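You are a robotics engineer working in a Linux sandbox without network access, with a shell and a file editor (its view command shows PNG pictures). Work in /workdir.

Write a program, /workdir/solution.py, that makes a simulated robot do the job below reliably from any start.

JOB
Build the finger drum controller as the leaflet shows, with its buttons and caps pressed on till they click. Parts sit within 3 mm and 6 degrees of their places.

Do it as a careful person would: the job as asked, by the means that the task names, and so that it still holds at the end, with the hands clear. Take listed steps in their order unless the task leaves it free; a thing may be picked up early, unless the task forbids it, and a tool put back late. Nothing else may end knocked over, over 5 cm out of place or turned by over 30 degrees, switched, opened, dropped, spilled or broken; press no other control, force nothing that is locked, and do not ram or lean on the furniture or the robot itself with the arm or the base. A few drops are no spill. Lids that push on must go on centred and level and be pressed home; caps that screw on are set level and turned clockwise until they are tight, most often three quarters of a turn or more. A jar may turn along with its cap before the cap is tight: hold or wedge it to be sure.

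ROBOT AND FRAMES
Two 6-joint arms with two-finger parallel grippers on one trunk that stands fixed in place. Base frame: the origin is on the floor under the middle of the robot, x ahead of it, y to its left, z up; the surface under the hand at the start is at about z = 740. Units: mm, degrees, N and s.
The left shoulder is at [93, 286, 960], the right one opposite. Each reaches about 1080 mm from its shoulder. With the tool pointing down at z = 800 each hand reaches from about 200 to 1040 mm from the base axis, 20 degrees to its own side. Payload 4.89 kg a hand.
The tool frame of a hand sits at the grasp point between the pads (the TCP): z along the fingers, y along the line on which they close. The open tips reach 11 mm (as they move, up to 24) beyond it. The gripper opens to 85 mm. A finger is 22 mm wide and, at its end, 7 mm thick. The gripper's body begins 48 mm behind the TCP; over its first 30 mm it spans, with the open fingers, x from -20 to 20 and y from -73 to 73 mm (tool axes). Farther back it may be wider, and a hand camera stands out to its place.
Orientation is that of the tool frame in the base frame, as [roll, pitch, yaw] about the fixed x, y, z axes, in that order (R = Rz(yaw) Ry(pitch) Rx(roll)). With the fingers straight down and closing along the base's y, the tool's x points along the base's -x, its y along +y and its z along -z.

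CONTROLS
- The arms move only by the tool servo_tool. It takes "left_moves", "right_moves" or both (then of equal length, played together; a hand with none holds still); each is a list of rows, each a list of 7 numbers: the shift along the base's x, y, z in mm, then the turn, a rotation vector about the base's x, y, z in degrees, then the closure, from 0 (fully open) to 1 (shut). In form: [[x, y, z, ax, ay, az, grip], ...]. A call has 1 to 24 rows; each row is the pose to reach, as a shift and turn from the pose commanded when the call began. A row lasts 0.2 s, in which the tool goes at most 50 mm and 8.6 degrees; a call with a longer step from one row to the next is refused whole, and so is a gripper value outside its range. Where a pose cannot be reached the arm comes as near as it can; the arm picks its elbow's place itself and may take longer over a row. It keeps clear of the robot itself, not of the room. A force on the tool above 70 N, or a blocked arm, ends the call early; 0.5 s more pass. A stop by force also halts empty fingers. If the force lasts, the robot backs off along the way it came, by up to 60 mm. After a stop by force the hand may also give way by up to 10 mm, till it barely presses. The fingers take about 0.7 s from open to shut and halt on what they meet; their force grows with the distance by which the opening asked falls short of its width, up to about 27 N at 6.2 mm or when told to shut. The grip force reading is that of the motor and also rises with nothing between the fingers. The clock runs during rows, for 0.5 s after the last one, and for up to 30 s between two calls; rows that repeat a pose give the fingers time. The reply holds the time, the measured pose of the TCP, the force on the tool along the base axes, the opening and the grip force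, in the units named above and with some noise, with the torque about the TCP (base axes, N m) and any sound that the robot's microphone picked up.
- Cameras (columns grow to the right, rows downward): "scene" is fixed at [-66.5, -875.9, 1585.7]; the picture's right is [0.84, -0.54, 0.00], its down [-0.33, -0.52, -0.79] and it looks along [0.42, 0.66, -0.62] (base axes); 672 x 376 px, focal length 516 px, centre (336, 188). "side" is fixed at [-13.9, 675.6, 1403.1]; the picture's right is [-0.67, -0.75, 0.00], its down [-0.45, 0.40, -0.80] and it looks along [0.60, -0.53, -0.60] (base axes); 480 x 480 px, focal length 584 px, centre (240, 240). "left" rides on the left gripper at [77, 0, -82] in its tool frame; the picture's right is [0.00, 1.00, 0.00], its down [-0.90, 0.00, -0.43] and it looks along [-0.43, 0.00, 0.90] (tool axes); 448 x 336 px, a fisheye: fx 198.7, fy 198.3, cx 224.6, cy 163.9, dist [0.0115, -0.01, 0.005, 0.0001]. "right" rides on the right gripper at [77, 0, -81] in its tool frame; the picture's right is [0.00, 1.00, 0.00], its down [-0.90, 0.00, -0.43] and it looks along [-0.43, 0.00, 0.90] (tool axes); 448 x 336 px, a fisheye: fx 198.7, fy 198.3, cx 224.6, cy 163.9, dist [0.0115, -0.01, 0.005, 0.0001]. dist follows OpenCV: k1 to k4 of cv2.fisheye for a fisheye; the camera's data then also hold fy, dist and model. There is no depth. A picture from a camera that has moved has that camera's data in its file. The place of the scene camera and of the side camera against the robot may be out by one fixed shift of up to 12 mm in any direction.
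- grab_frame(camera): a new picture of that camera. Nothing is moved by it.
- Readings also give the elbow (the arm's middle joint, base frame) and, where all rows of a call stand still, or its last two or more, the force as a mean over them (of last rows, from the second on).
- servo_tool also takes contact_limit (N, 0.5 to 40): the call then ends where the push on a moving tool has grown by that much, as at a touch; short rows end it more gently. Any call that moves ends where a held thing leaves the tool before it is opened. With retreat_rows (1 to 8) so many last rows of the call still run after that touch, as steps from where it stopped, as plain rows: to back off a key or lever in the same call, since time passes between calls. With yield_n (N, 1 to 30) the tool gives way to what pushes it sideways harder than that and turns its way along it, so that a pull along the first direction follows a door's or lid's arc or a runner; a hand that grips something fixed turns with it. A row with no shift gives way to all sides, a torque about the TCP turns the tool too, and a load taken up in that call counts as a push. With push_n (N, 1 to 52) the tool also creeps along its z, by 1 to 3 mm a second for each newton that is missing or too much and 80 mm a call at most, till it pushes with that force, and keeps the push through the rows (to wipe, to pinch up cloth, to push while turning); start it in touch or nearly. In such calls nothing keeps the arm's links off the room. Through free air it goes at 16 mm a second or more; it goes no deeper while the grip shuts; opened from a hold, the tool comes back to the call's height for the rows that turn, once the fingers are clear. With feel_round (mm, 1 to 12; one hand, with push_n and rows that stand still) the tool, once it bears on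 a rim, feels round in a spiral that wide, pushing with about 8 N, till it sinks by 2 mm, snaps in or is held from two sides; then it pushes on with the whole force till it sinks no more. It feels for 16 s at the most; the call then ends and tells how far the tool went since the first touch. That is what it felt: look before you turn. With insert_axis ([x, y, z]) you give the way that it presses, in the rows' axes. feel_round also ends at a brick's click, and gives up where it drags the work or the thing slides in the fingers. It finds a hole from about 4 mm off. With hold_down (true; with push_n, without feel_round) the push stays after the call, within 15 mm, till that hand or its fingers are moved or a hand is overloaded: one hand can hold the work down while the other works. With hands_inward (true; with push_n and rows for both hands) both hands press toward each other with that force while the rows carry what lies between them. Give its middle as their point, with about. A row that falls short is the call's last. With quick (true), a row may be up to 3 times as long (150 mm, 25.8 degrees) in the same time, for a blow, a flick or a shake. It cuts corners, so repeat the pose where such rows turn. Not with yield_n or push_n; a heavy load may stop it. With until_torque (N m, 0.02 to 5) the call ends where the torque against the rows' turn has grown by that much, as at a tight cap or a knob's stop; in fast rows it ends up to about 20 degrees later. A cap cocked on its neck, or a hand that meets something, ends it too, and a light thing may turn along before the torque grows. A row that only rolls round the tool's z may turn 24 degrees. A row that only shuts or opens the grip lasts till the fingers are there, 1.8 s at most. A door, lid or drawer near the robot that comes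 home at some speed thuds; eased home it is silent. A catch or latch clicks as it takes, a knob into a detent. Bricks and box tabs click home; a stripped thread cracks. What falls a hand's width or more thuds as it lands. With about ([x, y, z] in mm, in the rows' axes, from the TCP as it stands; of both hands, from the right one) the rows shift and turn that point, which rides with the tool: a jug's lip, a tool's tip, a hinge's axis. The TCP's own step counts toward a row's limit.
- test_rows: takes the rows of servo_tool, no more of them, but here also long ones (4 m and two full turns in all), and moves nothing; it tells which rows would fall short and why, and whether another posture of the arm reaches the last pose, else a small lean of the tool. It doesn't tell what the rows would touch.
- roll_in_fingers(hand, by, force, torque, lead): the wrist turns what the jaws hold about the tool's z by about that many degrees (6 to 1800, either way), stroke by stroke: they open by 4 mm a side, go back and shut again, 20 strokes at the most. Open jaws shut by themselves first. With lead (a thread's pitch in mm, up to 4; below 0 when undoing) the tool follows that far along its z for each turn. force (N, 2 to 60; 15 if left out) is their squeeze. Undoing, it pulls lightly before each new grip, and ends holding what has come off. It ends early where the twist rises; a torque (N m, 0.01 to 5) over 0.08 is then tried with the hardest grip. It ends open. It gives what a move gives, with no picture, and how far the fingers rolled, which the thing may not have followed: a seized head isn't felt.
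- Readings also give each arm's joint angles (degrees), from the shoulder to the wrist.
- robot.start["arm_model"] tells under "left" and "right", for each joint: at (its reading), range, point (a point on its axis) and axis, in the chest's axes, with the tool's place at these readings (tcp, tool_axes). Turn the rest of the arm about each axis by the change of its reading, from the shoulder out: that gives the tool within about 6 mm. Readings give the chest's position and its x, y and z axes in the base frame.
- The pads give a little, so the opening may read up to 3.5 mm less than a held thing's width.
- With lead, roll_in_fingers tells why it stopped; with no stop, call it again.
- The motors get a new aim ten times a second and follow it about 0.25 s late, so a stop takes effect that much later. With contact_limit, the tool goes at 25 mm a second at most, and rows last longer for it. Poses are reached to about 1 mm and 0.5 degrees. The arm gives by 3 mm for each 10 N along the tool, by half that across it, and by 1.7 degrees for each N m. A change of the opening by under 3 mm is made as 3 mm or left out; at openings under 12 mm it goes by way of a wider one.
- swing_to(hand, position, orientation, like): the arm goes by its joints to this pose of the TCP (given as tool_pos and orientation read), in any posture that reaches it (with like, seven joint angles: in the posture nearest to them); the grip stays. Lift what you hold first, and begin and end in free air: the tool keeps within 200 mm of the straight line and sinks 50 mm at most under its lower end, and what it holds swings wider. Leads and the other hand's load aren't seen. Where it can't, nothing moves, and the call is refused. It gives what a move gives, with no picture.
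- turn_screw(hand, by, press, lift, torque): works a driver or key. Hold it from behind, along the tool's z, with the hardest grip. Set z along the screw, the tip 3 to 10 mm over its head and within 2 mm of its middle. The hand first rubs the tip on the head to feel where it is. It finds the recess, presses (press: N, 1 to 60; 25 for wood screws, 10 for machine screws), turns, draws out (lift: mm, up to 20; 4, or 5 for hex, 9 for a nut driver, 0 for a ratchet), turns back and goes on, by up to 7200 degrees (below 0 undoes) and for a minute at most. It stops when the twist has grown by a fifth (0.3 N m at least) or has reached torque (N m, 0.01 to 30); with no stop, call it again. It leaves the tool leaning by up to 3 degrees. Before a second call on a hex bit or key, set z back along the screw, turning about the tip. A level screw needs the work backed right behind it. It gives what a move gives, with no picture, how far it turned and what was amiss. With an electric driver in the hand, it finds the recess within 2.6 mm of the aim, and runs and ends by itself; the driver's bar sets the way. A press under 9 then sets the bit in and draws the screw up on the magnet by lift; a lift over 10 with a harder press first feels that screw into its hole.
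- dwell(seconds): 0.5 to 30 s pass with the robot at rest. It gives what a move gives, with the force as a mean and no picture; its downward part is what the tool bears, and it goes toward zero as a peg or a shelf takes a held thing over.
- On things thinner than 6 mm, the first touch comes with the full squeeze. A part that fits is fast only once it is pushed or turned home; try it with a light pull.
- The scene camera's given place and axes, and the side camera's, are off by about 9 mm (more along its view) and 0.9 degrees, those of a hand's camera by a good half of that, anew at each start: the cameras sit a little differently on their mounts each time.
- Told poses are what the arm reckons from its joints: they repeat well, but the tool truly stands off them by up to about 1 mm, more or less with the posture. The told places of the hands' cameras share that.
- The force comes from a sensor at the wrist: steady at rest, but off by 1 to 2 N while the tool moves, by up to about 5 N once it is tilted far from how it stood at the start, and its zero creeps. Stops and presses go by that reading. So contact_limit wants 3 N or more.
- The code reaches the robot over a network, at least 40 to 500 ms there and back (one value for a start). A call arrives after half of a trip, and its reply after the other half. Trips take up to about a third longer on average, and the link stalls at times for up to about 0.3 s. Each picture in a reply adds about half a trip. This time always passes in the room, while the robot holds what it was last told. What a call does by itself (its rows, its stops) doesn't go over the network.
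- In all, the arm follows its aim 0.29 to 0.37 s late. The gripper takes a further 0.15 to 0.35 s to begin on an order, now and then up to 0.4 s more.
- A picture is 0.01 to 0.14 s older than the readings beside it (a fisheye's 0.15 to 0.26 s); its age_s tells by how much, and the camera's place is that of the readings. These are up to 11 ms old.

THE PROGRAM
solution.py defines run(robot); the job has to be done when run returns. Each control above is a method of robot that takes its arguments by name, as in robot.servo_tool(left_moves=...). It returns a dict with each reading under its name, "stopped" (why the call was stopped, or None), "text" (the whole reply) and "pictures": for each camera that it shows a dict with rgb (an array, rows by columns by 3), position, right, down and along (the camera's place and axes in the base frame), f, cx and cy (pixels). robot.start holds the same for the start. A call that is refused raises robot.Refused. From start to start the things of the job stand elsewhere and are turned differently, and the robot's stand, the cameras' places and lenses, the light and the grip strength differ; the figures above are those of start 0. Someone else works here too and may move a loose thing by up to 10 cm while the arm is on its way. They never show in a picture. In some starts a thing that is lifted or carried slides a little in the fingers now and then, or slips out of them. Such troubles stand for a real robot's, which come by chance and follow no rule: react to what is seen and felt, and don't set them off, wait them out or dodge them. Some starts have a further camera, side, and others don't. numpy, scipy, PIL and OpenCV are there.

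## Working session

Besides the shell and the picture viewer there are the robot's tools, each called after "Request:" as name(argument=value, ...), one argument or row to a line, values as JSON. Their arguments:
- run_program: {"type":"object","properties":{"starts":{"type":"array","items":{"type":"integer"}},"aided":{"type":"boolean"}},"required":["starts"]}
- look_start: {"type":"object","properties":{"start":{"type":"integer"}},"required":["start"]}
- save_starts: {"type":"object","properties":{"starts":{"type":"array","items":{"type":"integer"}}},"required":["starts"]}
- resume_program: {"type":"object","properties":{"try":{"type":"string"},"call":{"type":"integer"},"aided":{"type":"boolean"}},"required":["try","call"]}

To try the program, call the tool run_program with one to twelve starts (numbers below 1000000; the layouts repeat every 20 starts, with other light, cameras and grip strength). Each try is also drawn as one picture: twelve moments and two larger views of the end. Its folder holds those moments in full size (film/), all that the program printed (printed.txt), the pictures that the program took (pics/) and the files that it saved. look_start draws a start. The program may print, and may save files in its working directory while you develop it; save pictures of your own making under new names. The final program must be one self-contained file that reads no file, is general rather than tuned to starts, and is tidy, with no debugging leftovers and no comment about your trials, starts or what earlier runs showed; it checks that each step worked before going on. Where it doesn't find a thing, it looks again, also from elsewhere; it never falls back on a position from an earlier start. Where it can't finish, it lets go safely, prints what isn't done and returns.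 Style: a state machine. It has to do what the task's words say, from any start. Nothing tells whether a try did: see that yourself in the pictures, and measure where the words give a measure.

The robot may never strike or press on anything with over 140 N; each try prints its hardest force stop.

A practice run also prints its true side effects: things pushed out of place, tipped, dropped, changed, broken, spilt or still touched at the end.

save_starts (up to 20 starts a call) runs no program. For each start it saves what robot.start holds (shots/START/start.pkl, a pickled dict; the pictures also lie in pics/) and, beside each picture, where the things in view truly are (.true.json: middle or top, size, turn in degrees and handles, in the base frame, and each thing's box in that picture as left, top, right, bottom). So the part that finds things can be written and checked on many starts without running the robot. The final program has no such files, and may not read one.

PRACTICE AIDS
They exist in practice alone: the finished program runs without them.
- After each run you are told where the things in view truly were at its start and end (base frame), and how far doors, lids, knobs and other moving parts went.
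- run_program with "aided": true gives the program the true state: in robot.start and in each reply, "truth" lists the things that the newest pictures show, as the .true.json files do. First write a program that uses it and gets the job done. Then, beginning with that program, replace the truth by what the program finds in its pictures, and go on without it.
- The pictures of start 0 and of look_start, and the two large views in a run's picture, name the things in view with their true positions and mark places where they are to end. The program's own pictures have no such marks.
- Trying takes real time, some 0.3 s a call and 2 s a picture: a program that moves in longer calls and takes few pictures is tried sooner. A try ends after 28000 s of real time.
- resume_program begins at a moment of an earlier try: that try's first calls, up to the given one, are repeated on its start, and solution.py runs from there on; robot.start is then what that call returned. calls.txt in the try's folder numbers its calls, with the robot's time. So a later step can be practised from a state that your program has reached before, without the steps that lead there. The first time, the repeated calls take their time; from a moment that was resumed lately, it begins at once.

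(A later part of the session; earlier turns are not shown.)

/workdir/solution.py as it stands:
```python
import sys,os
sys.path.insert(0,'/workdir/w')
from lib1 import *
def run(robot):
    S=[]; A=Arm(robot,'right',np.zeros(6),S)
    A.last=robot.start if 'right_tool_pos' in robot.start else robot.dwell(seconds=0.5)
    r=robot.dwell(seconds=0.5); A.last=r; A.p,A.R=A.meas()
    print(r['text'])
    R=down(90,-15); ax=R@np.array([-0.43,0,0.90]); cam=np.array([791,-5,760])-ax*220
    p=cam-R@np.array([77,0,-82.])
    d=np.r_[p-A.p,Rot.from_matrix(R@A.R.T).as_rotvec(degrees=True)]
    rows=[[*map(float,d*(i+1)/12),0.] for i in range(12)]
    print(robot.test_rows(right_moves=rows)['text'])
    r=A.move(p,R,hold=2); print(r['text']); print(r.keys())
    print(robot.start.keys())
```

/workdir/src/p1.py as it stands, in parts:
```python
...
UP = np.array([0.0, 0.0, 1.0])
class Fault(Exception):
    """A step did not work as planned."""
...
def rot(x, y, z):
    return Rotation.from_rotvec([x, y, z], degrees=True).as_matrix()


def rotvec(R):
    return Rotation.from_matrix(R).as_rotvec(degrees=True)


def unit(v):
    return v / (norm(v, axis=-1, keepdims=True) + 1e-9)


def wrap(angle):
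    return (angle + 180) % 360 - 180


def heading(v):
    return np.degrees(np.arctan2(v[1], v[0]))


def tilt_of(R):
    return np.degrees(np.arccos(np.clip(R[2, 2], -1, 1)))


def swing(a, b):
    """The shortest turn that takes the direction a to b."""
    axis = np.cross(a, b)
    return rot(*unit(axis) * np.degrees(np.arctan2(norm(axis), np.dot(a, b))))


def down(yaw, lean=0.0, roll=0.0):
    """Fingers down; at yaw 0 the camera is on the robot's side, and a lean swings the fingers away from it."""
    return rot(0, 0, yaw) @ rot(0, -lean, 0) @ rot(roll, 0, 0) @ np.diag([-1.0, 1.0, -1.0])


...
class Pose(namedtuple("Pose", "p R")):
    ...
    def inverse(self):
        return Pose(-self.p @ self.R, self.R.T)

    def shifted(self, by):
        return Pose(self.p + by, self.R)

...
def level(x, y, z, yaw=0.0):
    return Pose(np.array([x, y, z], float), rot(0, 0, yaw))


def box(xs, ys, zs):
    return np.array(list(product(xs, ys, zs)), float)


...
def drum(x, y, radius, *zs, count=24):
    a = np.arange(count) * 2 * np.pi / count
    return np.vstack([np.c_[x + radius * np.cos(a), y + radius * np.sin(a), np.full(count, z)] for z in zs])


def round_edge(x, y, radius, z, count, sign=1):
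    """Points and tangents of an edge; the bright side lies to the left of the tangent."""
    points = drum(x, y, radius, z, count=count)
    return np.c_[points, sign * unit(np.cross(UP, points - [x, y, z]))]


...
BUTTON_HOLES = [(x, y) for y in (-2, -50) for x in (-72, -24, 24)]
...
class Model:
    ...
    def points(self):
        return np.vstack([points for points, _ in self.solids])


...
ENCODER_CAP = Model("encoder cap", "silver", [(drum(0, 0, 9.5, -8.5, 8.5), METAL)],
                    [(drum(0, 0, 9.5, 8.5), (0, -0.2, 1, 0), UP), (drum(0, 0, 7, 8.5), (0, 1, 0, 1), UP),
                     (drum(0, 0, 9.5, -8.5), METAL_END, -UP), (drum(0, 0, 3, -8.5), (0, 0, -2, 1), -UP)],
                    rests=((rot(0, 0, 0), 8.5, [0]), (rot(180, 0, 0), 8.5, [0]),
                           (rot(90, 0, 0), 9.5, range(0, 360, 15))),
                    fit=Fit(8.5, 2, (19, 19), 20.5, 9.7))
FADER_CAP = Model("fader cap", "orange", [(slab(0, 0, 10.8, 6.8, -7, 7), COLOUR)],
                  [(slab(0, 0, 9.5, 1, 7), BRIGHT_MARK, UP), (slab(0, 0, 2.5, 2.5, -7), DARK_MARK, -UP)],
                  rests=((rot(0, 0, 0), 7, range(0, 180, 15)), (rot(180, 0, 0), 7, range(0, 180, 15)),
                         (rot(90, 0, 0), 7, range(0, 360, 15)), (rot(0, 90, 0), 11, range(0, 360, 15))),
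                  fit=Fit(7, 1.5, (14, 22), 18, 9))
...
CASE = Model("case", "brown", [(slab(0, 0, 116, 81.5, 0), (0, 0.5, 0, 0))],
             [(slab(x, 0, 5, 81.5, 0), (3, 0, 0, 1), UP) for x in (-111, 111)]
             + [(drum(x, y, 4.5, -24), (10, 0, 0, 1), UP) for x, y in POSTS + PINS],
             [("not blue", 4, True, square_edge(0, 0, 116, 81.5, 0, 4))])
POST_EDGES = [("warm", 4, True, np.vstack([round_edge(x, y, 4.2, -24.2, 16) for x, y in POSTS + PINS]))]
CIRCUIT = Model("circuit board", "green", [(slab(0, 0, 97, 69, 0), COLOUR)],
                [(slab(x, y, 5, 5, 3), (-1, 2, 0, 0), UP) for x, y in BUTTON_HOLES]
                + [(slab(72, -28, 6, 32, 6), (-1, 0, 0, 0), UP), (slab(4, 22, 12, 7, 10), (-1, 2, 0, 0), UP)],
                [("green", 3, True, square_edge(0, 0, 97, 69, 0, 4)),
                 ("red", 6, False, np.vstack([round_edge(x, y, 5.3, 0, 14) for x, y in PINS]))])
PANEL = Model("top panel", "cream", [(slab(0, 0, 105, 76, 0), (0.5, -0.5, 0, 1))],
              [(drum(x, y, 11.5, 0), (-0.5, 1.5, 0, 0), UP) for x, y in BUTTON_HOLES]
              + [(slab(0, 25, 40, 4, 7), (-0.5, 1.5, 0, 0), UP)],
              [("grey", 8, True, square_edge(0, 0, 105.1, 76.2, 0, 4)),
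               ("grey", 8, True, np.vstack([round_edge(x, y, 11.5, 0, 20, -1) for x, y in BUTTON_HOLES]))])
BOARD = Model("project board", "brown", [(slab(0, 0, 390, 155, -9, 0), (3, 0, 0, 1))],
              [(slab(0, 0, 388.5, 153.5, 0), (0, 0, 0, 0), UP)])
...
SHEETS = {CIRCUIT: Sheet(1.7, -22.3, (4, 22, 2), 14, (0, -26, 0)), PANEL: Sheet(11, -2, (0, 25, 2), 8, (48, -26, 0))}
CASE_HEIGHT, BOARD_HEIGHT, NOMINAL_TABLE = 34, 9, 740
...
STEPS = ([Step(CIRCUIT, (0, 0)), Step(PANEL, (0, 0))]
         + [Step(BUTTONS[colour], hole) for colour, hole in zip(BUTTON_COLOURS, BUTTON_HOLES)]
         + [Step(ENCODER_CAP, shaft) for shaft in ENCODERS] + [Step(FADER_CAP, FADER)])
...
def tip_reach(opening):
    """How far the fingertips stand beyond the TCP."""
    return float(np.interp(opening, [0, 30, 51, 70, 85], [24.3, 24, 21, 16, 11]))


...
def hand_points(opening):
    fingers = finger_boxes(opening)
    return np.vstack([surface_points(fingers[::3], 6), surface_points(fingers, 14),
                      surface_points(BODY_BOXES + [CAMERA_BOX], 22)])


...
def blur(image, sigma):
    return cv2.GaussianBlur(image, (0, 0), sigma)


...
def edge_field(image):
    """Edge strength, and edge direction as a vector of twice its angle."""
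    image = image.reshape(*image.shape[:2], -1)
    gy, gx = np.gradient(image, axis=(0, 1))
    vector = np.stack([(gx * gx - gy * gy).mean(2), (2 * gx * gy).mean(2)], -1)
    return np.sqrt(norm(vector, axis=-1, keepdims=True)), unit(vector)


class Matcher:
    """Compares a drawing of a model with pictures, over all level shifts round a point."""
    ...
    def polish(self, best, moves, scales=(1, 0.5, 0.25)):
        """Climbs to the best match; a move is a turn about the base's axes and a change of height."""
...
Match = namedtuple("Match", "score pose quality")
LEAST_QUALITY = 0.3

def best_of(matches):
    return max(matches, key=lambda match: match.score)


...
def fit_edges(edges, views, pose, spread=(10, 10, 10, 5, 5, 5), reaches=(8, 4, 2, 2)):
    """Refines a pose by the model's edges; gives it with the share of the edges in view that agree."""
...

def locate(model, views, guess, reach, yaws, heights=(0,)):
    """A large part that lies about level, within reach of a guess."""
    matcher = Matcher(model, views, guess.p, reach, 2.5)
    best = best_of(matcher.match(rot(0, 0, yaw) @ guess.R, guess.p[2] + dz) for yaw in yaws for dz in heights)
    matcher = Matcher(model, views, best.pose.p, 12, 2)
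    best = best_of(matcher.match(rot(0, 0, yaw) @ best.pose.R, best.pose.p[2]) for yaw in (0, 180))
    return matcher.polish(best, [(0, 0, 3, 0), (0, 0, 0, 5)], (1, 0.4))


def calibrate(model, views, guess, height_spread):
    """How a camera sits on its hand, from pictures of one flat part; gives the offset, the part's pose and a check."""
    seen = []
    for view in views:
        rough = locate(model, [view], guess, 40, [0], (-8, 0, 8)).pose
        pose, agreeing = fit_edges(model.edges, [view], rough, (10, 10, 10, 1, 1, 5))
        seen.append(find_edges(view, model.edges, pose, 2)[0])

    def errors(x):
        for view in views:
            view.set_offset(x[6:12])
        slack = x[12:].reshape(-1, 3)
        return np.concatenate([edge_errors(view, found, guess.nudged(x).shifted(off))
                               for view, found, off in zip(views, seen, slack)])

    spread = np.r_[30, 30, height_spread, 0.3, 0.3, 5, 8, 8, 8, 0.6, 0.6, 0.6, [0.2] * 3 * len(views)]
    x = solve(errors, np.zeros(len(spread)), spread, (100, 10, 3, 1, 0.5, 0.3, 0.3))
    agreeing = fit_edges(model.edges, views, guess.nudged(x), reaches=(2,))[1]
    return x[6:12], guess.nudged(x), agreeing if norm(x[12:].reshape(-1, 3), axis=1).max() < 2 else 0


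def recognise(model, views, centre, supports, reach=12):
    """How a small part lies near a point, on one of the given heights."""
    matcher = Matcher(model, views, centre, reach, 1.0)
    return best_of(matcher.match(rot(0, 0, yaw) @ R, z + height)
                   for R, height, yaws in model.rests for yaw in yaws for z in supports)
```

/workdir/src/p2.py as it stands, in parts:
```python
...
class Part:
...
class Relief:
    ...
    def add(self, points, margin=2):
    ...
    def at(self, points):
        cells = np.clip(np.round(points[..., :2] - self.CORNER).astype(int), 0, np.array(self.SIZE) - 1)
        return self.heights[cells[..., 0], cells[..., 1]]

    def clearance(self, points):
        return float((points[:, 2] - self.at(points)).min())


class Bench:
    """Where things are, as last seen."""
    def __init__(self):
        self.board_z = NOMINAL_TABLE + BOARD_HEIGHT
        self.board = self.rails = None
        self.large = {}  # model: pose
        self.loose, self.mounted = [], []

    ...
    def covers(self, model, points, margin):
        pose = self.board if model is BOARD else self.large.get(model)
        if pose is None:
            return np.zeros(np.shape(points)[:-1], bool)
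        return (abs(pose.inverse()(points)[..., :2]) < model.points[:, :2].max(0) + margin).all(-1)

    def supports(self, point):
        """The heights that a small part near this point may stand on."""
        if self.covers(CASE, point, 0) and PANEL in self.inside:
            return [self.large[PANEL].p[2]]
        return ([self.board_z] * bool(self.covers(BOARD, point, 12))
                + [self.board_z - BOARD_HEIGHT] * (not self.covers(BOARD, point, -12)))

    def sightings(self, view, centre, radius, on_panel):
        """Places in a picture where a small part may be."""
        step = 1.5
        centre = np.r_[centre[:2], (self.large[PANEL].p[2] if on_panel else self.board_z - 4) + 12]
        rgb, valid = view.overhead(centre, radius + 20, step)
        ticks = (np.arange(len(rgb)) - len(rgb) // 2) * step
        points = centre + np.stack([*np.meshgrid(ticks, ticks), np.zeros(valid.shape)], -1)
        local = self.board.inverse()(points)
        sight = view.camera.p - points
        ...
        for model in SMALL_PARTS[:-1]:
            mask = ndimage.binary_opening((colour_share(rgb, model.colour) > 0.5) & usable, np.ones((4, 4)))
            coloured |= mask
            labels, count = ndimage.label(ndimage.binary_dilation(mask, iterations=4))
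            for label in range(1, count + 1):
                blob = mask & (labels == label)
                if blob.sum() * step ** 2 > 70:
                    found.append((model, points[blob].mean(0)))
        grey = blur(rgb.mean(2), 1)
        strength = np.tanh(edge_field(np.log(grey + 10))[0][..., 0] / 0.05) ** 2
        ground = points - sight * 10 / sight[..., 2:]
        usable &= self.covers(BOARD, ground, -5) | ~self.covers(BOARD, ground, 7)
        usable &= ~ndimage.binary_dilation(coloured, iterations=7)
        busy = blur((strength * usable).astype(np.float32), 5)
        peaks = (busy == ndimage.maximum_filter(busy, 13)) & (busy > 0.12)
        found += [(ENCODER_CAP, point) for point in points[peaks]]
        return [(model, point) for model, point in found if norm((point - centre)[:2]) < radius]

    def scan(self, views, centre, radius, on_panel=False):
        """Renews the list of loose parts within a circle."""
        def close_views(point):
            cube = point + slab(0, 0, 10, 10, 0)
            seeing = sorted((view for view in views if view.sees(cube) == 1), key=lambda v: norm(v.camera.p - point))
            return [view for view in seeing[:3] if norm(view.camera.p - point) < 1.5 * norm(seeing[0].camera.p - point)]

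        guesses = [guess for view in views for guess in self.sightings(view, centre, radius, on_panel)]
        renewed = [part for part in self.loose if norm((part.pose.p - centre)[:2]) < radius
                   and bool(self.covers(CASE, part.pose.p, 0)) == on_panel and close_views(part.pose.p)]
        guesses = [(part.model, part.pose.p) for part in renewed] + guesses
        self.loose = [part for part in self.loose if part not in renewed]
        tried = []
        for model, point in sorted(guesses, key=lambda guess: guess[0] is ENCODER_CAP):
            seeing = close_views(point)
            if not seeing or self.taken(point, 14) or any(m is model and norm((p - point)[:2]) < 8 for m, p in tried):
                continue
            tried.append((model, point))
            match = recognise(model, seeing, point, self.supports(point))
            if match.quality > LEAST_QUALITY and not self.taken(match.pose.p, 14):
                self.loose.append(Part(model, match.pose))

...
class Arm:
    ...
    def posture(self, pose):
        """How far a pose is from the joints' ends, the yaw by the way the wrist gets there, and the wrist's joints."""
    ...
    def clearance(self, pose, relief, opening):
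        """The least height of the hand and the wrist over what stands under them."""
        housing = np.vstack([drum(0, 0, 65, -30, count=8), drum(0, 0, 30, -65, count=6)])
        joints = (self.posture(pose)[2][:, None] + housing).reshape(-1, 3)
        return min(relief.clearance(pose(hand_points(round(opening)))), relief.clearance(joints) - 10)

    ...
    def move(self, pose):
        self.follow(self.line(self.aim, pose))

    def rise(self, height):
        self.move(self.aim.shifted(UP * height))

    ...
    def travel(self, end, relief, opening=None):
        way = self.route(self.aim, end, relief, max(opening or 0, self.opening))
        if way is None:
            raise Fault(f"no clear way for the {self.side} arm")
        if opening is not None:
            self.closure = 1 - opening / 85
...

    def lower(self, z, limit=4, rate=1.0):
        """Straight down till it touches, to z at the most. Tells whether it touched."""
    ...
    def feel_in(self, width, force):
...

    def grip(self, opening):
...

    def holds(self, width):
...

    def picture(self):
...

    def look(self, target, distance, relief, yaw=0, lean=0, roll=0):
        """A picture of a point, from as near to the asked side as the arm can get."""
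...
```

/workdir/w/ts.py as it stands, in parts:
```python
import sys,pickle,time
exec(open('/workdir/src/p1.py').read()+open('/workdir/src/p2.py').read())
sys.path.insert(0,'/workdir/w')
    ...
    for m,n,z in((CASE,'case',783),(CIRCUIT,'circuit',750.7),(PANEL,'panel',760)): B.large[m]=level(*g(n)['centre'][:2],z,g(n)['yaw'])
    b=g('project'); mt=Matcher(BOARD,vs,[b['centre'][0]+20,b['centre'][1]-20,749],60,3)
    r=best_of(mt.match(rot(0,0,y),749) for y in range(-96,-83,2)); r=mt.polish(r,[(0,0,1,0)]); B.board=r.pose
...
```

```bash
cd /workdir; python3 - <<'E'
s=open('src/p2.py').read()
a=s.index("        grey = blur(rgb.mean(2), 1)"); b=s.index("        found += [(ENCODER_CAP")
s=s[:a]+'''        # A silver cap has no colour: it shows as a patch with edges in all directions.
        strength, direction = edge_field(np.log(blur(rgb.mean(2), 0.8) + 10))
        usable &= ~ndimage.binary_dilation(coloured, iterations=7)
        strength = np.tanh(strength / 0.05) ** 2 * usable[..., None]
        busy = blur(strength, 5) - norm(blur(strength * direction, 5), axis=-1)
        peaks = (busy == ndimage.maximum_filter(busy, 13)) & (busy > 0.12) & usable
        self.dbg += [(p, b) for p, b in zip(points[peaks], busy[peaks])]
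'''+s[b:]
s=s.replace("        self.loose, self.mounted = [], []","        self.loose, self.mounted, self.dbg = [], [], []")
open('src/p2.py','w').write(s)
s=open('w/ts.py').read()
a=s.index("    b=g('project')"); 
open('w/ts2.py','w').write(s[:a]+'''    b=g('project'); B.board=level(*b['centre'][:2],749,b['yaw'])
    tl=[t for t in T.values() if 'encoder' in t['name']]
    n=0
    for v in vs: n+=len([1 for m,_ in B.sightings(v,B.board([0,-110,0]),520,False) if m is not ENCODER_CAP])
    best={};false=[]
    for p,x in B.dbg:
        i=int(np.argmin([norm(p[:2]-t['centre'][:2]) for t in tl])); d=norm(p[:2]-tl[i]['centre'][:2])
        if d<14: best.setdefault((i,tl[i]['tilt']),[]).append((round(float(x),2),int(d)))
        else: false.append((round(float(x),2),*map(int,B.board.inverse()(p)[:2])))
    print(s,n,best); print('    ',len(false),sorted(false)[::-1][:8])
''')
E
python3 w/ts2.py
```

```text
21 16 {(2, 0): [(0.59, 6), (0.71, 3)], (3, 0): [(0.66, 4), (0.66, 4)], (1, 0): [(0.64, 2), (0.59, 4)], (0, 0): [(0.71, 13), (0.72, 2)]}
     17 [(0.57, 463, -152), (0.45, -52, -218), (0.44, -64, -221), (0.41, -116, -105), (0.4, -462, -138), (0.36, -113, -87), (0.31, -382, -151), (0.27, -180, -96)]
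47 15 {(0, 0): [(0.7, 4), (0.61, 4)], (1, 0): [(0.61, 4), (0.65, 2)], (3, 0): [(0.6, 2)], (2, 0): [(0.69, 3)]}
     27 [(0.67, -138, -225), (0.59, 115, -237), (0.5, -196, -200), (0.48, -459, -129), (0.45, -109, -215), (0.42, -237, -151), (0.36, -381, -154), (0.33, -366, -165)]
69 15 {(1, 0): [(0.44, 13), (0.64, 3), (0.65, 4)], (0, 0): [(0.56, 0), (0.64, 3)], (3, 90): [(0.69, 6)], (2, 0): [(0.59, 8)]}
     24 [(0.62, -102, -231), (0.58, -118, -163), (0.53, -75, -162), (0.39, -331, -220), (0.38, -75, -223), (0.38, -270, -153), (0.29, -109, -162), (0.27, 294, 134)]
90 16 {(2, 0): [(0.66, 5), (0.69, 2)], (3, 0): [(0.66, 4), (0.61, 3)], (1, 0): [(0.63, 3), (0.59, 3), (0.54, 7)], (0, 0): [(0.61, 1), (0.62, 3)]}
     28 [(0.58, 168, -164), (0.57, 460, -137), (0.53, -145, -229), (0.47, -112, -226), (0.45, -457, -127), (0.44, -247, -160), (0.41, -459, -142), (0.38, 11, -162)]
113 15 {(1, 0): [(0.64, 3), (0.65, 2)], (0, 0): [(0.67, 2), (0.58, 5)], (3, 0): [(0.74, 3)], (2, 0): [(0.72, 10)]}
     25 [(0.63, 111, -84), (0.55, -117, -202), (0.41, -121, -75), (0.4, -460, -126), (0.37, -171, -196), (0.34, 451, -126), (0.32, -118, -44), (0.28, -84, -192)]
138 15 {(1, 0): [(0.63, 5), (0.67, 3)], (0, 0): [(0.66, 6), (0.65, 4)], (2, 90): [(0.65, 8)], (3, 0): [(0.69, 7)]}
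     21 [(0.61, -94, -227), (0.49, -169, -174), (0.48, -69, -221), (0.47, -232, -252), (0.37, -462, -141), (0.35, -85, -222), (0.35, -139, -171), (0.25, -169, -165)]
155 17 {(3, 0): [(0.64, 5), (0.66, 2)], (2, 0): [(0.61, 6), (0.69, 2)], (1, 0): [(0.61, 2), (0.69, 3)], (0, 0): [(0.65, 2), (0.66, 3)]}
     24 [(0.46, -456, -143), (0.4, -135, -158), (0.38, 465, -140), (0.31, -162, -159), (0.31, -381, -152), (0.29, -222, -154), (0.29, -266, -153), (0.28, -112, -44)]
179 15 {(0, 0): [(0.62, 2), (0.61, 4)], (1, 0): [(0.62, 7), (0.6, 2)], (2, 90): [(0.45, 10)], (3, 0): [(0.71, 4)]}
     26 [(0.68, -127, -220), (0.63, 253, -161), (0.47, -462, -129), (0.46, -346, -114), (0.45, -190, -220), (0.43, -187, -154), (0.41, -286, -153), (0.4, 451, -129)]
```

```bash
cd /workdir; python3 - <<'E'
s=open('src/p2.py').read()
s=s.replace("        self.dbg += [(p, b) for p, b in zip(points[peaks], busy[peaks])]\n","").replace("self.loose, self.mounted, self.dbg = [], [], []","self.loose, self.mounted = [], []").replace("(busy > 0.12)","(busy > 0.3)")
a=s.index("    def supports("); b=s.index("    def sightings(")
s=s[:a]+'''    def supports(self, point, doubt):
        """The heights that a small part near this point may stand on."""
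        if self.covers(CASE, point, 0) and PANEL in self.inside:
            return [self.large[PANEL].p[2]]
        return ([self.board_z] * bool(self.covers(BOARD, point, doubt))
                + [self.board_z - BOARD_HEIGHT] * (not self.covers(BOARD, point, -doubt)))

    def recognise(self, model, views, point):
        """The way of resting that fits best for a small part near a point."""
        matcher = Matcher(model, views, point, 14, 1.0)
        found = [(z, matcher.match(rot(0, 0, yaw) @ R, z + height))
                 for z in self.supports(point, 16) for R, height, yaws in model.rests for yaw in yaws]
        return best_of([match for z, match in found if z in self.supports(match.pose.p, 2)] or [found[0][1]])

'''+s[b:]
s=s.replace("match = recognise(model, seeing, point, self.supports(point))","match = self.recognise(model, seeing, point)")
open('src/p2.py','w').write(s)
s=open('src/p1.py').read()
s=s[:s.index("\n\ndef recognise(")]
s=s.replace("LEAST_QUALITY = 0.3","LEAST_QUALITY = 0.27")
open('src/p1.py','w').write(s)
E
cat > src/p3.py <<'E'


# ---------------------------------------------------------------- how to take a small part

# The tool's pose on the part, the width between the pads, the opening on the way there, and what speaks against it.
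Grasp = namedtuple("Grasp", "pose width opening cost")


def pads_at(point, R, bite, width):
    """The tool's pose that has this point between the pads, that far behind their tips."""
    return Pose(point - R[:, 2] * (tip_reach(width) - bite), R)


def closing_lines(part):
    """The directions, as near to level as may be, along which the fingers can close on a part; with its width."""
    model, R = part.model, part.pose.R
    if model is FADER_CAP:
        lines = [(sign * R[:, axis], width) for axis, width in zip((1, 0), model.fit.widths) for sign in (1, -1)]
        return [(line, width) for line, width in lines if abs(line[2]) < 0.6]
    if abs(R[2, 2]) > 0.99:
        return [(rot(0, 0, yaw)[:, 1], model.fit.widths[0]) for yaw in range(0, 360, 15)]
    return [(sign * unit(np.cross(R[:, 2], UP)), model.fit.widths[0]) for sign in (1, -1)]


def grasps(arm, part, relief, leans, raises):
    """Grasps that the arm reaches with the hand clear of other things."""
    for (line, width), lean, higher in product(closing_lines(part), leans, raises):
        R = down(heading(line) - 90)
        R = swing(R[:, 1], line) @ R @ rot(0, lean, 0)
        point = part.pose([0, 0, part.model.fit.grip + higher])
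        if arm.slack(pads_at(point, R, 0, width).shifted(45 * UP)) < 0:
            continue
        for bite, gap in product((6, 4, 2, 0.5), (14, 8)):
            pose = pads_at(point, R, bite, width)
            if min(arm.clearance(pose, relief, width + extra) for extra in (0, gap)) > 1.2:
                yield Grasp(pose, width, width + gap, 3 * (6 - bite) + 2 * (14 - gap) + strain(arm, pose))
                break


def strain(arm, pose):
    """Speaks for poses well within reach, with the camera on the robot's side."""
    slack, yaw, _ = arm.posture(pose)
    return max(20 - slack, 0) + abs(yaw - heading(pose.p - arm.base) / 2) / 15


def tip_of(R):
    """The point of the shut fingertips that presses, from the TCP; and how much lower their lowest edge is."""
    side = -np.sign(R[2, 0]) * (abs(R[2, 0]) > 0.02)
    point = R @ [8 * side, 0, tip_reach(0)]
    return np.r_[point[:2], point[2] - 3 * abs(R[2, 0])]


# ---------------------------------------------------------------- the job

class State(Enum):
    FIND_KIT = auto()
    CALIBRATE = auto()
    SURVEY = auto()
    NEXT_STEP = auto()
    TAKE_SHEET = auto()
    SEAT_SHEET = auto()
    CHECK_SHEET = auto()
    INSPECT = auto()
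    TURN_OVER = auto()
    TAKE_PART = auto()
    INSERT = auto()
    PRESS = auto()
    CHECK_ALL = auto()
    RECOVER = auto()
    GIVE_UP = auto()
    FINISH = auto()
    END = auto()


class Builder:
    FAULTS_PER_STEP, TURNS_PER_STEP = 10, 12

    def __init__(self, robot):
        self.robot, self.bench = robot, Bench()
        self.left, self.right = Arm(robot, "left"), Arm(robot, "right")
        self.arm = self.right
        self.todo = list(STEPS)
        self.faults, self.turns = Counter(), Counter()
        self.calibrated, self.parked = set(), set()
        self.part = self.grasp = self.place = self.origin = None
        self.survey_due = True

    def run(self):
        state = State.FIND_KIT
        while state is not State.END:
            try:
                state = getattr(self, state.name.lower())()
            except (Fault, self.robot.Refused, np.linalg.LinAlgError) as fault:
                print(f"{state.name}: {fault}")
                self.faults[len(self.todo)] += 1
                if state in (State.GIVE_UP, State.FINISH):
                    state = State.END
                else:
                    state = State.RECOVER if self.faults[len(self.todo)] < self.FAULTS_PER_STEP else State.GIVE_UP
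        if self.todo:
            print("Not done:", ", ".join(step.model.name for step in self.todo))
        else:
            print("The controller is built.")

    # -------- shared by the states

    @property
    def step(self):
        return self.todo[0]

    @property
    def doubt(self):
        """How often the present step has gone wrong."""
        return self.faults[len(self.todo)]

    def park(self, arm):
        if arm not in self.parked:
            arm.travel(Pose(np.array([400, 1.2 * arm.base[1], 1000]), down(0)), self.bench.relief(), 85)
            self.parked.add(arm)

    def use(self, arm):
        self.park(self.left if arm is self.right else self.right)
        self.parked.discard(arm)
        self.arm = arm
        return arm

    def nearest_arms(self, point):
        return sorted((self.left, self.right), key=lambda arm: norm(point - arm.base) - 60 * (arm is self.arm))

    def look_round(self, target, distance, sides, lean=0):
        relief = self.bench.relief()
        home = heading(target - self.arm.base) / 2
        return [self.arm.look(target, distance, relief, home + side, lean) for side in sides]

    def seek(self, arm, model, z):
        """Finds a large part roughly, looking from one place after another."""
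        self.use(arm)
        known = self.bench.large.get(model)
        inward = -np.sign(arm.base[1])
        places = [(600, arm.base[1] + inward * y) for y in (200, 380, 20)] + [(450, arm.base[1] + inward * 250)]
        for x, y in ([np.minimum(known.p[:2] - [90, 0], [620, 2000])] if known else []) + places:
            arm.travel(Pose(np.array([x, y, 960.0]), down(0, 10)), self.bench.relief(), 85)
            view = arm.picture()
            match = locate(model, [view], level(x + 70, y, z), 270, range(0, 360, 6))
            log("seek", model.name, match.pose.p, match.pose.yaw, match.quality)
            if match.quality > 0.33:
                self.bench.large[model] = match.pose
                return
        raise Fault(f"the {model.name} is not in sight")

    def measure(self, model, edges=None):
        """Takes the exact pose of a large part from two pictures of the working arm."""
        guess = self.bench.large[model]
        views = self.look_round(guess.p, 200, (0,), -20) + self.look_round(guess.p, 200, (50,), -20)
        edges = model.edges + POST_EDGES * (model is CASE and not self.bench.inside)
        rough = locate(model, views, level(*guess.p, guess.yaw), 120, range(0, 360, 6), turnable=not self.bench.inside)
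        spread = (5, 5, 1, 0.3, 0.3, 3) if model is CASE else (5, 5, 10, 5, 5, 3)
        start = Pose(np.r_[rough.pose.p[:2], guess.p[2]], rough.pose.R) if model is CASE else rough.pose
        pose, agreeing = fit_edges(edges, views, start, spread, (4, 3, 2, 2))
        log("measure", model.name, pose.p, pose.yaw, tilt_of(pose.R), rough.quality, agreeing)
        if agreeing < 0.5:
            self.seek(self.arm, model, guess.p[2])
            raise Fault(f"the {model.name} was not where it had been")
        self.bench.large[model] = pose
        return pose

    def close_on(self, model, grasp, part_pose):
        """Down onto a part, shut, and up with it."""
        arm = self.arm
        if arm.lower(grasp.pose.p[2], limit=5, rate=2) and arm.tool.p[2] > grasp.pose.p[2] + 2:
            raise Fault(f"the fingers met something over the {model.name}")
        arm.grip(0)
        if not arm.holds(grasp.width):
            raise Fault(f"the fingers closed to {arm.opening} mm, not on the {model.name}")
        arm.load = Part(model, arm.tool.inverse() @ part_pose)
        self.grasp = grasp
        arm.rise(45)
        self.check_hold()

    def check_hold(self):
        if not self.arm.holds(self.grasp.width):
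            raise Fault(f"the {self.arm.load.model.name} is no longer held as it was taken")

    def let_go(self, opening, rise=45):
        self.arm.grip(opening)
        self.arm.load = None
        self.arm.rise(rise)

    # -------- getting to know the table

    def find_kit(self):
        z = self.bench.board_z
        for arm, model, height in ((self.left, PANEL, SHEETS[PANEL].laid_out), (self.right, CASE, CASE_HEIGHT),
                                   (self.right, CIRCUIT, SHEETS[CIRCUIT].laid_out)):
            if model not in self.bench.large:
                self.seek(arm, model, z + height)
        return State.CALIBRATE

    def calibrate(self):
        """Each hand's camera is calibrated on a flat part; a light touch on that part gives its true height."""
        for arm, model in ((self.right, CIRCUIT), (self.left, PANEL)):
            if arm in self.calibrated:
                continue
            self.use(arm)
            guess, relief = self.bench.large.pop(model), self.bench.relief()
            relief.add(guess(model.points) + 35 * UP)
            sides = ((0, -25, 0, 175), (0, 10, 0, 230), (90, -10, 0, 190), (0, -10, 20, 190), (-90, -10, 0, 190))
            views = [arm.look(guess.p, distance, relief, yaw, lean, roll) for yaw, lean, roll, distance in sides]
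            offset, pose, agreeing = calibrate(model, views, guess, 10)
            log("calibrate", offset, pose.p, pose.yaw, agreeing)
            if agreeing < 0.7:
                raise Fault(f"the pictures of the {model.name} do not agree")
            spot = pose(SHEETS[model].bare) + tip_reach(0) * UP
            arm.travel(Pose(spot + 45 * UP, down(0)), relief, 0)
            arm.move(Pose(spot + 7 * UP, down(0)))
            if not arm.lower(spot[2] - 6):
                raise Fault(f"the {model.name} is not felt where it is seen")
            felt = level(*pose.p[:2], arm.tool.p[2] - tip_reach(0), pose.yaw)
            arm.rise(55)
            if abs(felt.p[2] - pose.p[2]) > 4:
                raise Fault(f"the {model.name} is felt at another height than it is seen")
            arm.mount.offset, self.bench.large[model], agreeing = calibrate(model, views, felt, 0.05)
            log("calibrate", arm.mount.offset, felt.p, agreeing)
            self.calibrated.add(arm)
        self.bench.rails = self.bench.large[PANEL]
        self.bench.board_z = np.mean([self.bench.large[model].p[2] - SHEETS[model].laid_out for model in SHEETS])
        case = self.bench.large[CASE]
        self.bench.large[CASE] = level(*case.p[:2], self.bench.board_z + CASE_HEIGHT, case.yaw)
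        return State.SURVEY

    def survey(self):
        """Looks over the whole table for the project board and the small parts."""
        bench = self.bench
        board = bench.board
        if board is None:
            ends = [bench.large[model].p for model in (PANEL, CIRCUIT)]
            board = level(*np.mean(ends, 0)[:2], bench.board_z, heading(ends[1] - ends[0]))
            board = board.shifted(board.R @ [0, -47, 0])
        rows = (-150,) if self.doubt < 2 else (-230, 30)
        views = []
        for arm in sorted((self.left, self.right), key=lambda arm: arm is not self.arm):
            self.use(arm)
            for x, y in product((370, 220, 70), rows):
                target = board([-np.sign(arm.base[1]) * x, y + 30 * (self.doubt % 2), 0])
                views.append(arm.look(target, 260, bench.relief(), 0, -15))
        if bench.board is None:
            matcher = Matcher(BOARD, views, board.p, 70, 3)
            best = best_of(matcher.match(rot(0, 0, yaw) @ board.R, bench.board_z) for yaw in range(-9, 10, 3))
            best = matcher.polish(best, [(0, 0, 1.5, 0)])
            log("board", best.pose.p, best.pose.yaw, best.quality)
            if best.quality < 0.02:
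                raise Fault("the project board's edges are not in sight")
            bench.board = best.pose
        bench.loose = []
        bench.scan(views, bench.board([0, -110, 0]), 560)
        wanted = Counter(step.model for step in self.todo if step.model not in SHEETS)
        if wanted - Counter(part.model for part in bench.loose) and PANEL in bench.inside:
            case = bench.large[CASE].p
            bench.scan(self.look_round(case, 200, (-40, 40), -10), case, 150, on_panel=True)
        log("survey", *[f"\n   {p.model.name} {p.pose.p.round()} {tilt_of(p.pose.R):.0f}" for p in bench.loose])
        self.survey_due = False
        return State.NEXT_STEP

    def next_step(self):
        if len(self.calibrated) < 2:
            return State.FIND_KIT
        if self.survey_due:
            return State.SURVEY
        if not self.todo:
            return State.CHECK_ALL
        return State.TAKE_SHEET if self.step.model in SHEETS else State.INSPECT

    # -------- circuit board and top panel

    def sheet_home(self, model):
        case = self.bench.large[CASE]
        return case @ level(0, 0, SHEETS[model].home)

    def sheet_grasp(self, arm, model):
        """The best grasp on a flat part with which this arm also reaches its place in the case, or None."""
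        sheet, pose, home = SHEETS[model], self.bench.large[model], self.sheet_home(model)
        options = []
        for yaw, lean in product((90, -90), (0, 10, -10, 20, -20)):
            hold = pads_at(np.array(sheet.grip, float) + UP * abs(lean) / 5, down(yaw, lean), 0, sheet.width)
            ends = [(pose @ hold).shifted(60 * UP), (home @ hold).shifted(60 * UP)]
            if min(arm.slack(end) for end in ends) > 0:
                cost = abs(lean) * 2 + sum(strain(arm, end) for end in ends)
                options.append(Grasp(hold, sheet.width, sheet.width + 16, cost))
        return min(options, key=lambda grasp: grasp.cost, default=None)

    def take_sheet(self):
        model, bench = self.step.model, self.bench
        arms = [arm for arm in self.nearest_arms(bench.large[model].p) if self.sheet_grasp(arm, model)]
        if not arms:
            raise Fault(f"no arm reaches both the {model.name} and the case")
        arm = self.use(arms[0])
        self.measure(CASE)
        pose = self.measure(model)
        if self.seated(model, pose):
            return State.CHECK_SHEET
        grasp = self.sheet_grasp(arm, model)
        if grasp is None:
            raise Fault(f"the {model.name} is out of this arm's reach")
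        arm.travel((pose @ grasp.pose).shifted(45 * UP), bench.relief(), grasp.opening)
        pose, agreeing = fit_edges(model.edges, [arm.picture()], pose, (5, 5, 0.5, 0.3, 0.3, 2), (4, 2, 2))
        log("before grasp", pose.p, pose.yaw, agreeing)
        if agreeing < 0.5:
            raise Fault(f"the {model.name} has been moved")
        arm.move((pose @ grasp.pose).shifted(20 * UP))
        self.close_on(model, grasp._replace(pose=pose @ grasp.pose), pose)
        self.origin = bench.large.pop(model)
        return State.SEAT_SHEET

    def seated(self, model, pose):
        off = self.sheet_home(model).inverse() @ pose
        log("seated?", off.p, rotvec(off.R))
        return norm(off.p[:2]) < 2.5 and abs(off.p[2]) < 1.3 and tilt_of(off.R) < 0.8 and abs(off.yaw) < 2

    def sheet_in_hand(self):
        """Renews the held part's pose in the fingers from a picture, and gives its pose."""
        arm, load = self.arm, self.arm.load
        self.check_hold()
        view, expected = arm.picture(), arm.tool @ load.pose
        pose, agreeing = fit_edges(load.model.edges, [view], expected, reaches=(4, 2, 2))
        if agreeing < 0.75:
            pivot = arm.tool([0, 0, tip_reach(0) - 6])
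            turns = [rot(*arm.tool.R[:, 1] * angle) for angle in (0, -5, 5, -12, 12)]
            guesses = [Pose(pivot + R @ (expected.p - pivot) - UP * sunk, R @ expected.R) for R in turns for sunk in (0, 5)]
            pose, agreeing = max((fit_edges(load.model.edges, [view], guess, reaches=(12, 6, 3, 2, 2))
                                  for guess in guesses), key=lambda fit: fit[1])
        log("in hand", pose.p - expected.p, rotvec(pose.R @ expected.R.T), agreeing)
        if agreeing < 0.45:
            raise Fault(f"the {load.model.name} is not seen in the hand")
        load.pose = arm.tool.inverse() @ pose
        return pose

    def seat_sheet(self):
        arm, model = self.arm, self.step.model
        home = self.sheet_home(model)

        def tool_at(height):
            return home.shifted(height * UP) @ arm.load.pose.inverse()

        above = 14 - SHEETS[model].home + 12 * (model is PANEL)
        self.sheet_in_hand()
        arm.travel(tool_at(above), self.bench.relief())
        for _ in range(4):
            self.sheet_in_hand()
            arm.move(tool_at(above - 6))
            if model is CIRCUIT and not arm.lower(tool_at(10).p[2], rate=2):
                self.sheet_in_hand()
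                arm.move(tool_at(8))
            arm.lower(tool_at(-2).p[2])
            if not self.seated(model, self.sheet_in_hand()):
                arm.feel_in(2, 8)
            if self.seated(model, self.sheet_in_hand()):
                self.let_go(self.grasp.opening)
                self.bench.large[model] = home
                return State.CHECK_SHEET
            arm.rise(tool_at(above).p[2] - arm.aim.p[2])
        raise Fault(f"the {model.name} does not go in")

    def check_sheet(self):
        model = self.step.model
        if not self.seated(model, self.measure(model)):
            raise Fault(f"the {model.name} does not lie flat in its place")
        self.todo.pop(0)
        return State.NEXT_STEP

    # -------- buttons and caps

    def part_home(self, step, yaw=0):
        return self.bench.large[PANEL] @ level(*step.place, step.model.fit.home, yaw)

    def inspect(self):
        """Picks a part for this step, takes a close look at it and decides what to do with it."""
        bench, model = self.bench, self.step.model
        slot = self.part_home(self.step).p
        parts = [part for part in bench.loose if part.model is model]
        if not parts:
            self.survey_due = True
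            raise Fault(f"no {model.name} is in sight")
        chosen = self.part if self.part in parts else min(
            parts, key=lambda part: 3 * tilt_of(part.pose.R) + norm(part.pose.p - slot))
        where = chosen.pose.p
        self.use(self.nearest_arms((where + slot) / 2 + (where - slot) / 4)[0])
        on_panel = bool(bench.covers(CASE, where, 0))
        views = self.look_round(where, 165, (45, -45), 5)
        bench.scan(views, where, 60, on_panel)
        near = [part for part in bench.loose if part.model is model and norm(part.pose.p - where) < 35]
        if not near:
            self.survey_due = True
            raise Fault(f"the {model.name} is no longer where it was")
        part = self.part = min(near, key=lambda part: norm(part.pose.p - where))
        if not part.upright or model is FADER_CAP:
            views += self.look_round(part.pose.p, 165, (-135 * np.sign(self.arm.base[1]),), 5)
            part.pose = bench.recognise(model, views, part.pose.p).pose
        matcher = Matcher(model, views, part.pose.p, 7, 0.6)
        resting = matcher.polish(matcher.match(part.pose.R, part.pose.p[2]), [(0, 0, 6, 0)])
        askew = matcher.polish(resting, [(0, 0, 0, 3), (10, 0, 0, 0), (0, 10, 0, 0), (0, 0, 6, 0)], (1, 1, 0.4))
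        change = askew.pose @ resting.pose.inverse()
        leaning = askew.score > 1.12 * resting.score and (
            tilt_of(change.R) > 12 or abs(askew.pose.p[2] - resting.pose.p[2]) > 3)
        part.pose = askew.pose if leaning else resting.pose
        log("inspect", model.name, part.pose.p, tilt_of(part.pose.R), part.pose.yaw, resting.quality, askew.quality,
            tilt_of(change.R), leaning)
        return State.TAKE_PART if part.upright else State.TURN_OVER

    def take(self, grasp):
        """Takes the chosen part, after a last look from just above it."""
        arm, part = self.arm, self.part
        clear = part.pose(part.model.points)[:, 2].max() + 12 - grasp.pose(hand_points(grasp.opening))[:, 2].min()
        arm.travel(grasp.pose.shifted(clear * UP), self.bench.relief(), grasp.opening)
        match = Matcher(part.model, [arm.picture()], part.pose.p, 7, 0.5).match(part.pose.R, part.pose.p[2])
        shift = match.pose.p - part.pose.p
        log("take", grasp.width, grasp.opening, grasp.cost, shift, match.quality)
        if match.quality < LEAST_QUALITY or norm(shift) > 4:
            raise Fault(f"the {part.model.name} has been moved")
        grasp = grasp._replace(pose=grasp.pose.shifted(shift))
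        arm.move(grasp.pose.shifted((clear - 6) * UP))
        self.close_on(part.model, grasp, match.pose)
        self.bench.loose.remove(part)

    def take_part(self):
        part, relief = self.part, self.bench.relief(self.part)
        yaws = (0, 180) if part.model is FADER_CAP else range(0, 360, 15)
        sunk = part.model.fit.entry - part.model.fit.home - 7
        for arm in sorted((self.left, self.right), key=lambda arm: arm is not self.arm):
            options = []
            for lean in (0, 8, 16, 24):
                for grasp in sorted(grasps(arm, part, relief, [lean], (0, 3)), key=lambda grasp: grasp.cost)[:4]:
                    hold = part.pose.inverse() @ grasp.pose
                    for place in (self.part_home(self.step, yaw) for yaw in yaws):
                        tool = place @ hold
                        if (arm.slack(tool.shifted(35 * UP)) > 0
                                and arm.clearance(tool.shifted(sunk * UP), relief, grasp.width + 10) > 1):
                            off_line = abs(tool.R[:, 1] @ self.bench.large[PANEL].R[:, 1])
                            cost = grasp.cost + lean + 10 * off_line + strain(arm, tool.shifted(35 * UP))
                            options.append((cost, grasp, place))
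            if options:
                _, grasp, place = min(options, key=lambda option: option[0])
                self.place = wrap(place.yaw - self.bench.large[PANEL].yaw)
                self.use(arm)
                self.take(grasp)
                return State.INSERT
        return State.TURN_OVER

    def free_spots(self, relief):
        """Places on the project board with room round them; those in front of the case come first."""
        spots = self.bench.board(box(range(-340, 341, 20), range(-115, 101, 20), [0]))
        ring = np.vstack([drum(0, 0, radius, 0) for radius in range(0, 49, 8)])
        spots = spots[relief.at(spots[:, None] + ring).max(1) < self.bench.board_z + 1]
        return spots[np.argsort(norm(spots - self.bench.large[CASE].p + [150, 0, 0], axis=1))][::3]

    def set_down_pose(self, arm, model, hold, opening, lean, relief):
        """The tool's pose for setting a part down on a free spot with the hand at this lean, or None."""
        options = []
        for yaw in range(-165, 180, 30):
            R = down(yaw, lean)
            part = Pose(np.zeros(3), R) @ hold
            lowest = part(model.points)[:, 2].min()
            top = part.R[:, 2]
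            lying = abs(top[2]) < 0.7
            for rank, spot in enumerate(self.spots):
                pose = Pose(spot - np.r_[part.p[:2], lowest], R)
                again = pads_at(spot + 60 * UP, down(heading(-top), 25), 0, 0)
                if (min(arm.slack(pose), arm.slack(pose.shifted(70 * UP))) > 5 and (not lying or arm.slack(again) > 20)
                        and arm.clearance(pose, relief, opening) > 1.2
                        and arm.clearance(pose.shifted(UP), relief, opening + 16) > 1.2):
                    options.append((rank / 4 + strain(arm, pose) + lying * strain(arm, again), pose))
                    break
        return min(options, key=lambda option: option[0], default=(0, None))[1]

    def set_down(self, pose):
        arm = self.arm
        arm.travel(pose.shifted(45 * UP), self.bench.relief())
        self.check_hold()
        arm.move(pose.shifted(14 * UP))
        arm.lower(pose.p[2] - 1.5, rate=1.2)
        self.part = Part(arm.load.model, arm.tool @ arm.load.pose)
        self.let_go(self.grasp.width + 12, 60)
        self.bench.loose.append(self.part)

    def turn_over(self):
        """Sets a part down elsewhere, turned towards upright by as much as one grasp allows."""
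        self.turns[len(self.todo)] += 1
        if self.turns[len(self.todo)] > self.TURNS_PER_STEP:
            return State.GIVE_UP
        part, relief = self.part, self.bench.relief(self.part)
        self.spots = self.free_spots(relief)
        options = []
        for arm in (self.left, self.right):
            for grasp in grasps(arm, part, relief, (28, 20, 10, 0, -15), (0, 2.5, 5)):
                hold = grasp.pose.inverse() @ part.pose
                now = np.degrees(np.arcsin(-grasp.pose.R[2, 0]))
                upright = np.degrees(np.arctan2(-hold.R[0, 2], -hold.R[2, 2]))
                flat = upright - 90 * np.sign(upright)
                if -68 < upright < 30:
                    rank, lean = 0, upright
                elif tilt_of(part.pose.R) > 135 and -68 < flat < 0:
                    rank, lean = 1, flat
                else:
                    rank, lean = 2, now
                higher = (part.pose.inverse()(grasp.pose([0, 0, 20])))[2]
                options.append((100 * rank + grasp.cost + abs(lean) / 3 + 25 * (arm is not self.arm), arm, grasp, hold, lean))
        for _, arm, grasp, hold, lean in sorted(options, key=lambda option: option[0]):
            level_hand = Pose(np.zeros(3), down(0, lean))
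            if level_hand(hand_points(grasp.width))[:, 2].min() < (level_hand @ hold)(part.model.points)[:, 2].min() + 1.3:
                continue
            pose = self.set_down_pose(arm, part.model, hold, grasp.width, lean, relief)
            if pose:
                log("turn over", arm.side, lean, pose.p, heading(-pose.R[:, 0]))
                self.use(arm)
                self.take(grasp)
                self.set_down(pose)
                return State.NEXT_STEP
        self.part = None
        self.survey_due = True
        raise Fault(f"no way to take the {part.model.name}")

    def align(self):
        """From one picture, renews the panel's pose and that of the part in the fingers."""
        arm, load, bench = self.arm, self.arm.load, self.bench
        self.check_hold()
        view = arm.picture()
        empty = [step.place for step in self.todo if step.place in BUTTON_HOLES]
        edges = PANEL.edges[:1] + [("grey", 8, True, round_edge(x, y, 11.5, 0, 20, -1)) for x, y in empty]
        panel, agreeing = fit_edges(edges, [view], bench.large[PANEL], (3, 3, 0.5, 0.15, 0.15, 0.7), (4, 2, 2))
        expected = arm.tool @ load.pose
        matcher = Matcher(load.model, [view], expected.p, 8, 0.5)
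        match = matcher.match(expected.R, expected.p[2])
        shift = arm.tool.R.T @ (match.pose.p - expected.p)
        log("align panel", panel.p - bench.large[PANEL].p, wrap(panel.yaw - bench.large[PANEL].yaw), agreeing,
            "part", shift, match.quality)
        if agreeing < 0.35:
            raise Fault("the top panel is not where it was")
        if match.quality < 0.2 or abs(shift[0]) > 2.5:
            raise Fault(f"the {load.model.name} has slipped in the fingers")
        bench.large[PANEL] = panel
        load.pose = Pose(load.pose.p * [1, 0, 1] + [shift[0], 0, 0], load.pose.R)

    def insert(self):
        arm, fit = self.arm, self.step.model.fit
        entry = fit.entry - fit.home

        def tool_at(height):
            return self.part_home(self.step, self.place).shifted(height * UP) @ arm.load.pose.inverse()

        relief = self.bench.relief()
        arm.travel(tool_at(max(entry + 10, 22 + fit.top - fit.home + 8 * (entry > 12))), relief)
        for _ in range(3):
            arm.move(tool_at(entry + 8))
            self.align()
            deepest = next((height for height in np.arange(-1, entry - 6, 0.5)
                            if arm.clearance(tool_at(height), relief, self.grasp.width + 10) > 1.2), entry - 6)
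            arm.move(tool_at(entry + 3.5))
            arm.lower(tool_at(deepest).p[2])
            height = arm.tool.p[2] - tool_at(0).p[2]
            log("lowered", height, deepest, entry)
            if height > entry - 5:
                arm.feel_in(4, 10)
                height = arm.tool.p[2] - tool_at(0).p[2]
                log("felt", height, arm.tool.p - tool_at(0).p)
            self.check_hold()
            if height < entry - 5:
                self.part = Part(arm.load.model, self.part_home(self.step, self.place))
                self.let_go(self.grasp.width + 8, fit.top + 14)
                return State.PRESS
            arm.rise(8)
        raise Fault(f"the {self.step.model.name} does not go onto its place")

    def press(self):
        arm, part = self.arm, self.part
        top = part.pose([0, 0, part.model.fit.top])
        home = Pose(top - tip_of(arm.aim.R), arm.aim.R)
        arm.grip(0)
        arm.move(home.shifted(9 * UP))
        for force in (12, 22, 30):
            arm.lower(home.p[2] - 14, limit=force)
            proud = arm.tool.p[2] - home.p[2]
            log("pressed", force, proud, arm.clicks)
            arm.move(home.shifted(max(proud + 4, 5) * UP))
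            if abs(proud) < (1.5 if arm.clicks else 0.6) or abs(proud) > 5:
                break
        arm.rise(25)
        clicked, arm.clicks = arm.clicks, 0
        if abs(proud) > (1.5 if clicked else 0.9):
            self.survey_due = True
            raise Fault(f"the {part.model.name} stands {proud:.1f} mm off its height")
        self.bench.mounted.append(part)
        self.todo.pop(0)
        return State.NEXT_STEP

    # -------- the end, and trouble

    def check_all(self):
        case = self.bench.large[CASE].p
        self.use(self.nearest_arms(case)[0])
        views = self.look_round(case, 210, (-40, 40), -10)
        for part in self.bench.mounted:
            match = Matcher(part.model, views, part.pose.p, 6, 0.7).match(part.pose.R, part.pose.p[2])
            log("check", part.model.name, match.pose.p - part.pose.p, match.quality)
        return State.FINISH

    def recover(self):
        """Frees the hand without dropping anything, and goes on from what is seen."""
        arm = self.arm
        arm.grip(85 * (1 - arm.closure))
        if arm.load and arm.opening > 5:
            self.put_back()
        else:
            if arm.load:
                self.bench.large.setdefault(arm.load.model, self.origin) if arm.load.model in SHEETS else None
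                self.survey_due = True
            elif arm.closure == 1 and arm.opening > 5:
                arm.grip(min(arm.opening + 10, 85))
            arm.load = None
            arm.rise(max(860 - arm.aim.p[2], 2))
        return State.NEXT_STEP

    def put_back(self):
        arm, model = self.arm, self.arm.load.model
        arm.rise(max(850 - arm.aim.p[2], 2))
        self.grasp = self.grasp._replace(width=arm.opening)
        relief = self.bench.relief()
        if model in SHEETS:
            pose = self.origin @ arm.load.pose.inverse()
            arm.travel(pose.shifted(45 * UP), relief)
            arm.lower(pose.p[2] - 2, rate=2)
            self.let_go(arm.opening + 16)
            self.bench.large[model] = self.origin
            return
        self.spots = self.free_spots(relief)
        lean = np.degrees(np.arcsin(-arm.aim.R[2, 0]))
        pose = self.set_down_pose(arm, model, arm.load.pose, arm.opening, lean, relief)
        if pose is None:
            raise Fault(f"no room to set the {model.name} down")
        self.set_down(pose)

    def give_up(self):
        if self.arm.load:
            try:
                self.put_back()
            except (Fault, self.robot.Refused):
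                self.arm.lower(self.arm.aim.p[2] - 130, rate=2)
                self.let_go(self.arm.opening + 12, 90)
        return State.FINISH

    def finish(self):
        for arm in (self.arm, self.left, self.right):
            self.park(arm)
        return State.END


def run(robot):
    Builder(robot).run()
E
python3 - <<'E'
s=open('/workdir/src/p1.py').read()
s=s.replace("def locate(model, views, guess, reach, yaws, heights=(0,)):","def locate(model, views, guess, reach, yaws, heights=(0,)):")
open('/workdir/src/p1.py','w').write(s)
s=open('/workdir/src/p3.py').read()
s=s.replace(''', range(0, 360, 6), turnable=not self.bench.inside)
''',''', range(0, 360, 6))
        if model is CASE and self.bench.inside and abs(wrap(rough.pose.yaw - guess.yaw)) > 90:  # its pins are hidden
            rough = rough._replace(pose=rough.pose @ level(0, 0, 0, 180))
''').replace("def measure(self, model, edges=None)","def measure(self, model)")
open('/workdir/src/p3.py','w').write(s)
E
cat > src/dev.py <<'E'


# ---- development only
import pickle, time
np.set_printoptions(suppress=True, linewidth=200, precision=2)
_REC = []
def log(*a):
    print(" ", *[("%.2f" % x if isinstance(x, (float, np.floating)) else x) for x in a], file=_LOG, flush=True)
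class _Rec:
    def __init__(s, r): s.r = r; s.start = r.start; s.Refused = r.Refused; s.n = 0
    def __getattr__(s, name):
        def f(**kw):
            s.n += 1
            r = getattr(s.r, name)(**kw); _REC.append((name, kw, r))
            ex = [l[:160] for l in r['text'].split('\n') if not l.startswith(('left_', 'right_', 'chest', 't:', 'stops so', 'left joints', 'right joints')) and name != 'grab_frame']
            if ex:
                h = 'left' if 'left_moves' in kw else 'right'
                log('   #%d' % s.n, r[h + '_tool_pos'], r[h + '_wrist_force'], r[h + '_opening'], *['TOUCH' if 'changed by as much' in l else l for l in ex])
            return r
        return f
def run(robot):
    global _LOG
    _LOG = open('log.txt', 'w')
    rec = _Rec(robot); b = Builder(rec); t0 = time.process_time()
    for st in State:
        def wrapf(f, nm):
            def g():
                log('== %s #%d cpu %.0f' % (nm, rec.n, time.process_time() - t0))
                try: return f()
                except Exception as e: log('!!!!', repr(e)); raise
            return g
        if st is not State.END: setattr(b, st.name.lower(), wrapf(getattr(b, st.name.lower()), st.name))
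    try: b.run()
    finally: pickle.dump((robot.start, _REC), open('rec.pkl', 'wb'))
E
cat > mk.sh <<'E'
cd /workdir; cat src/p1.py src/p2.py src/p3.py src/dev.py > solution.py; python3 -c "import ast;ast.parse(open('solution.py').read())"; wc -l solution.py
E
sh mk.sh
```

```text
1505 solution.py
```

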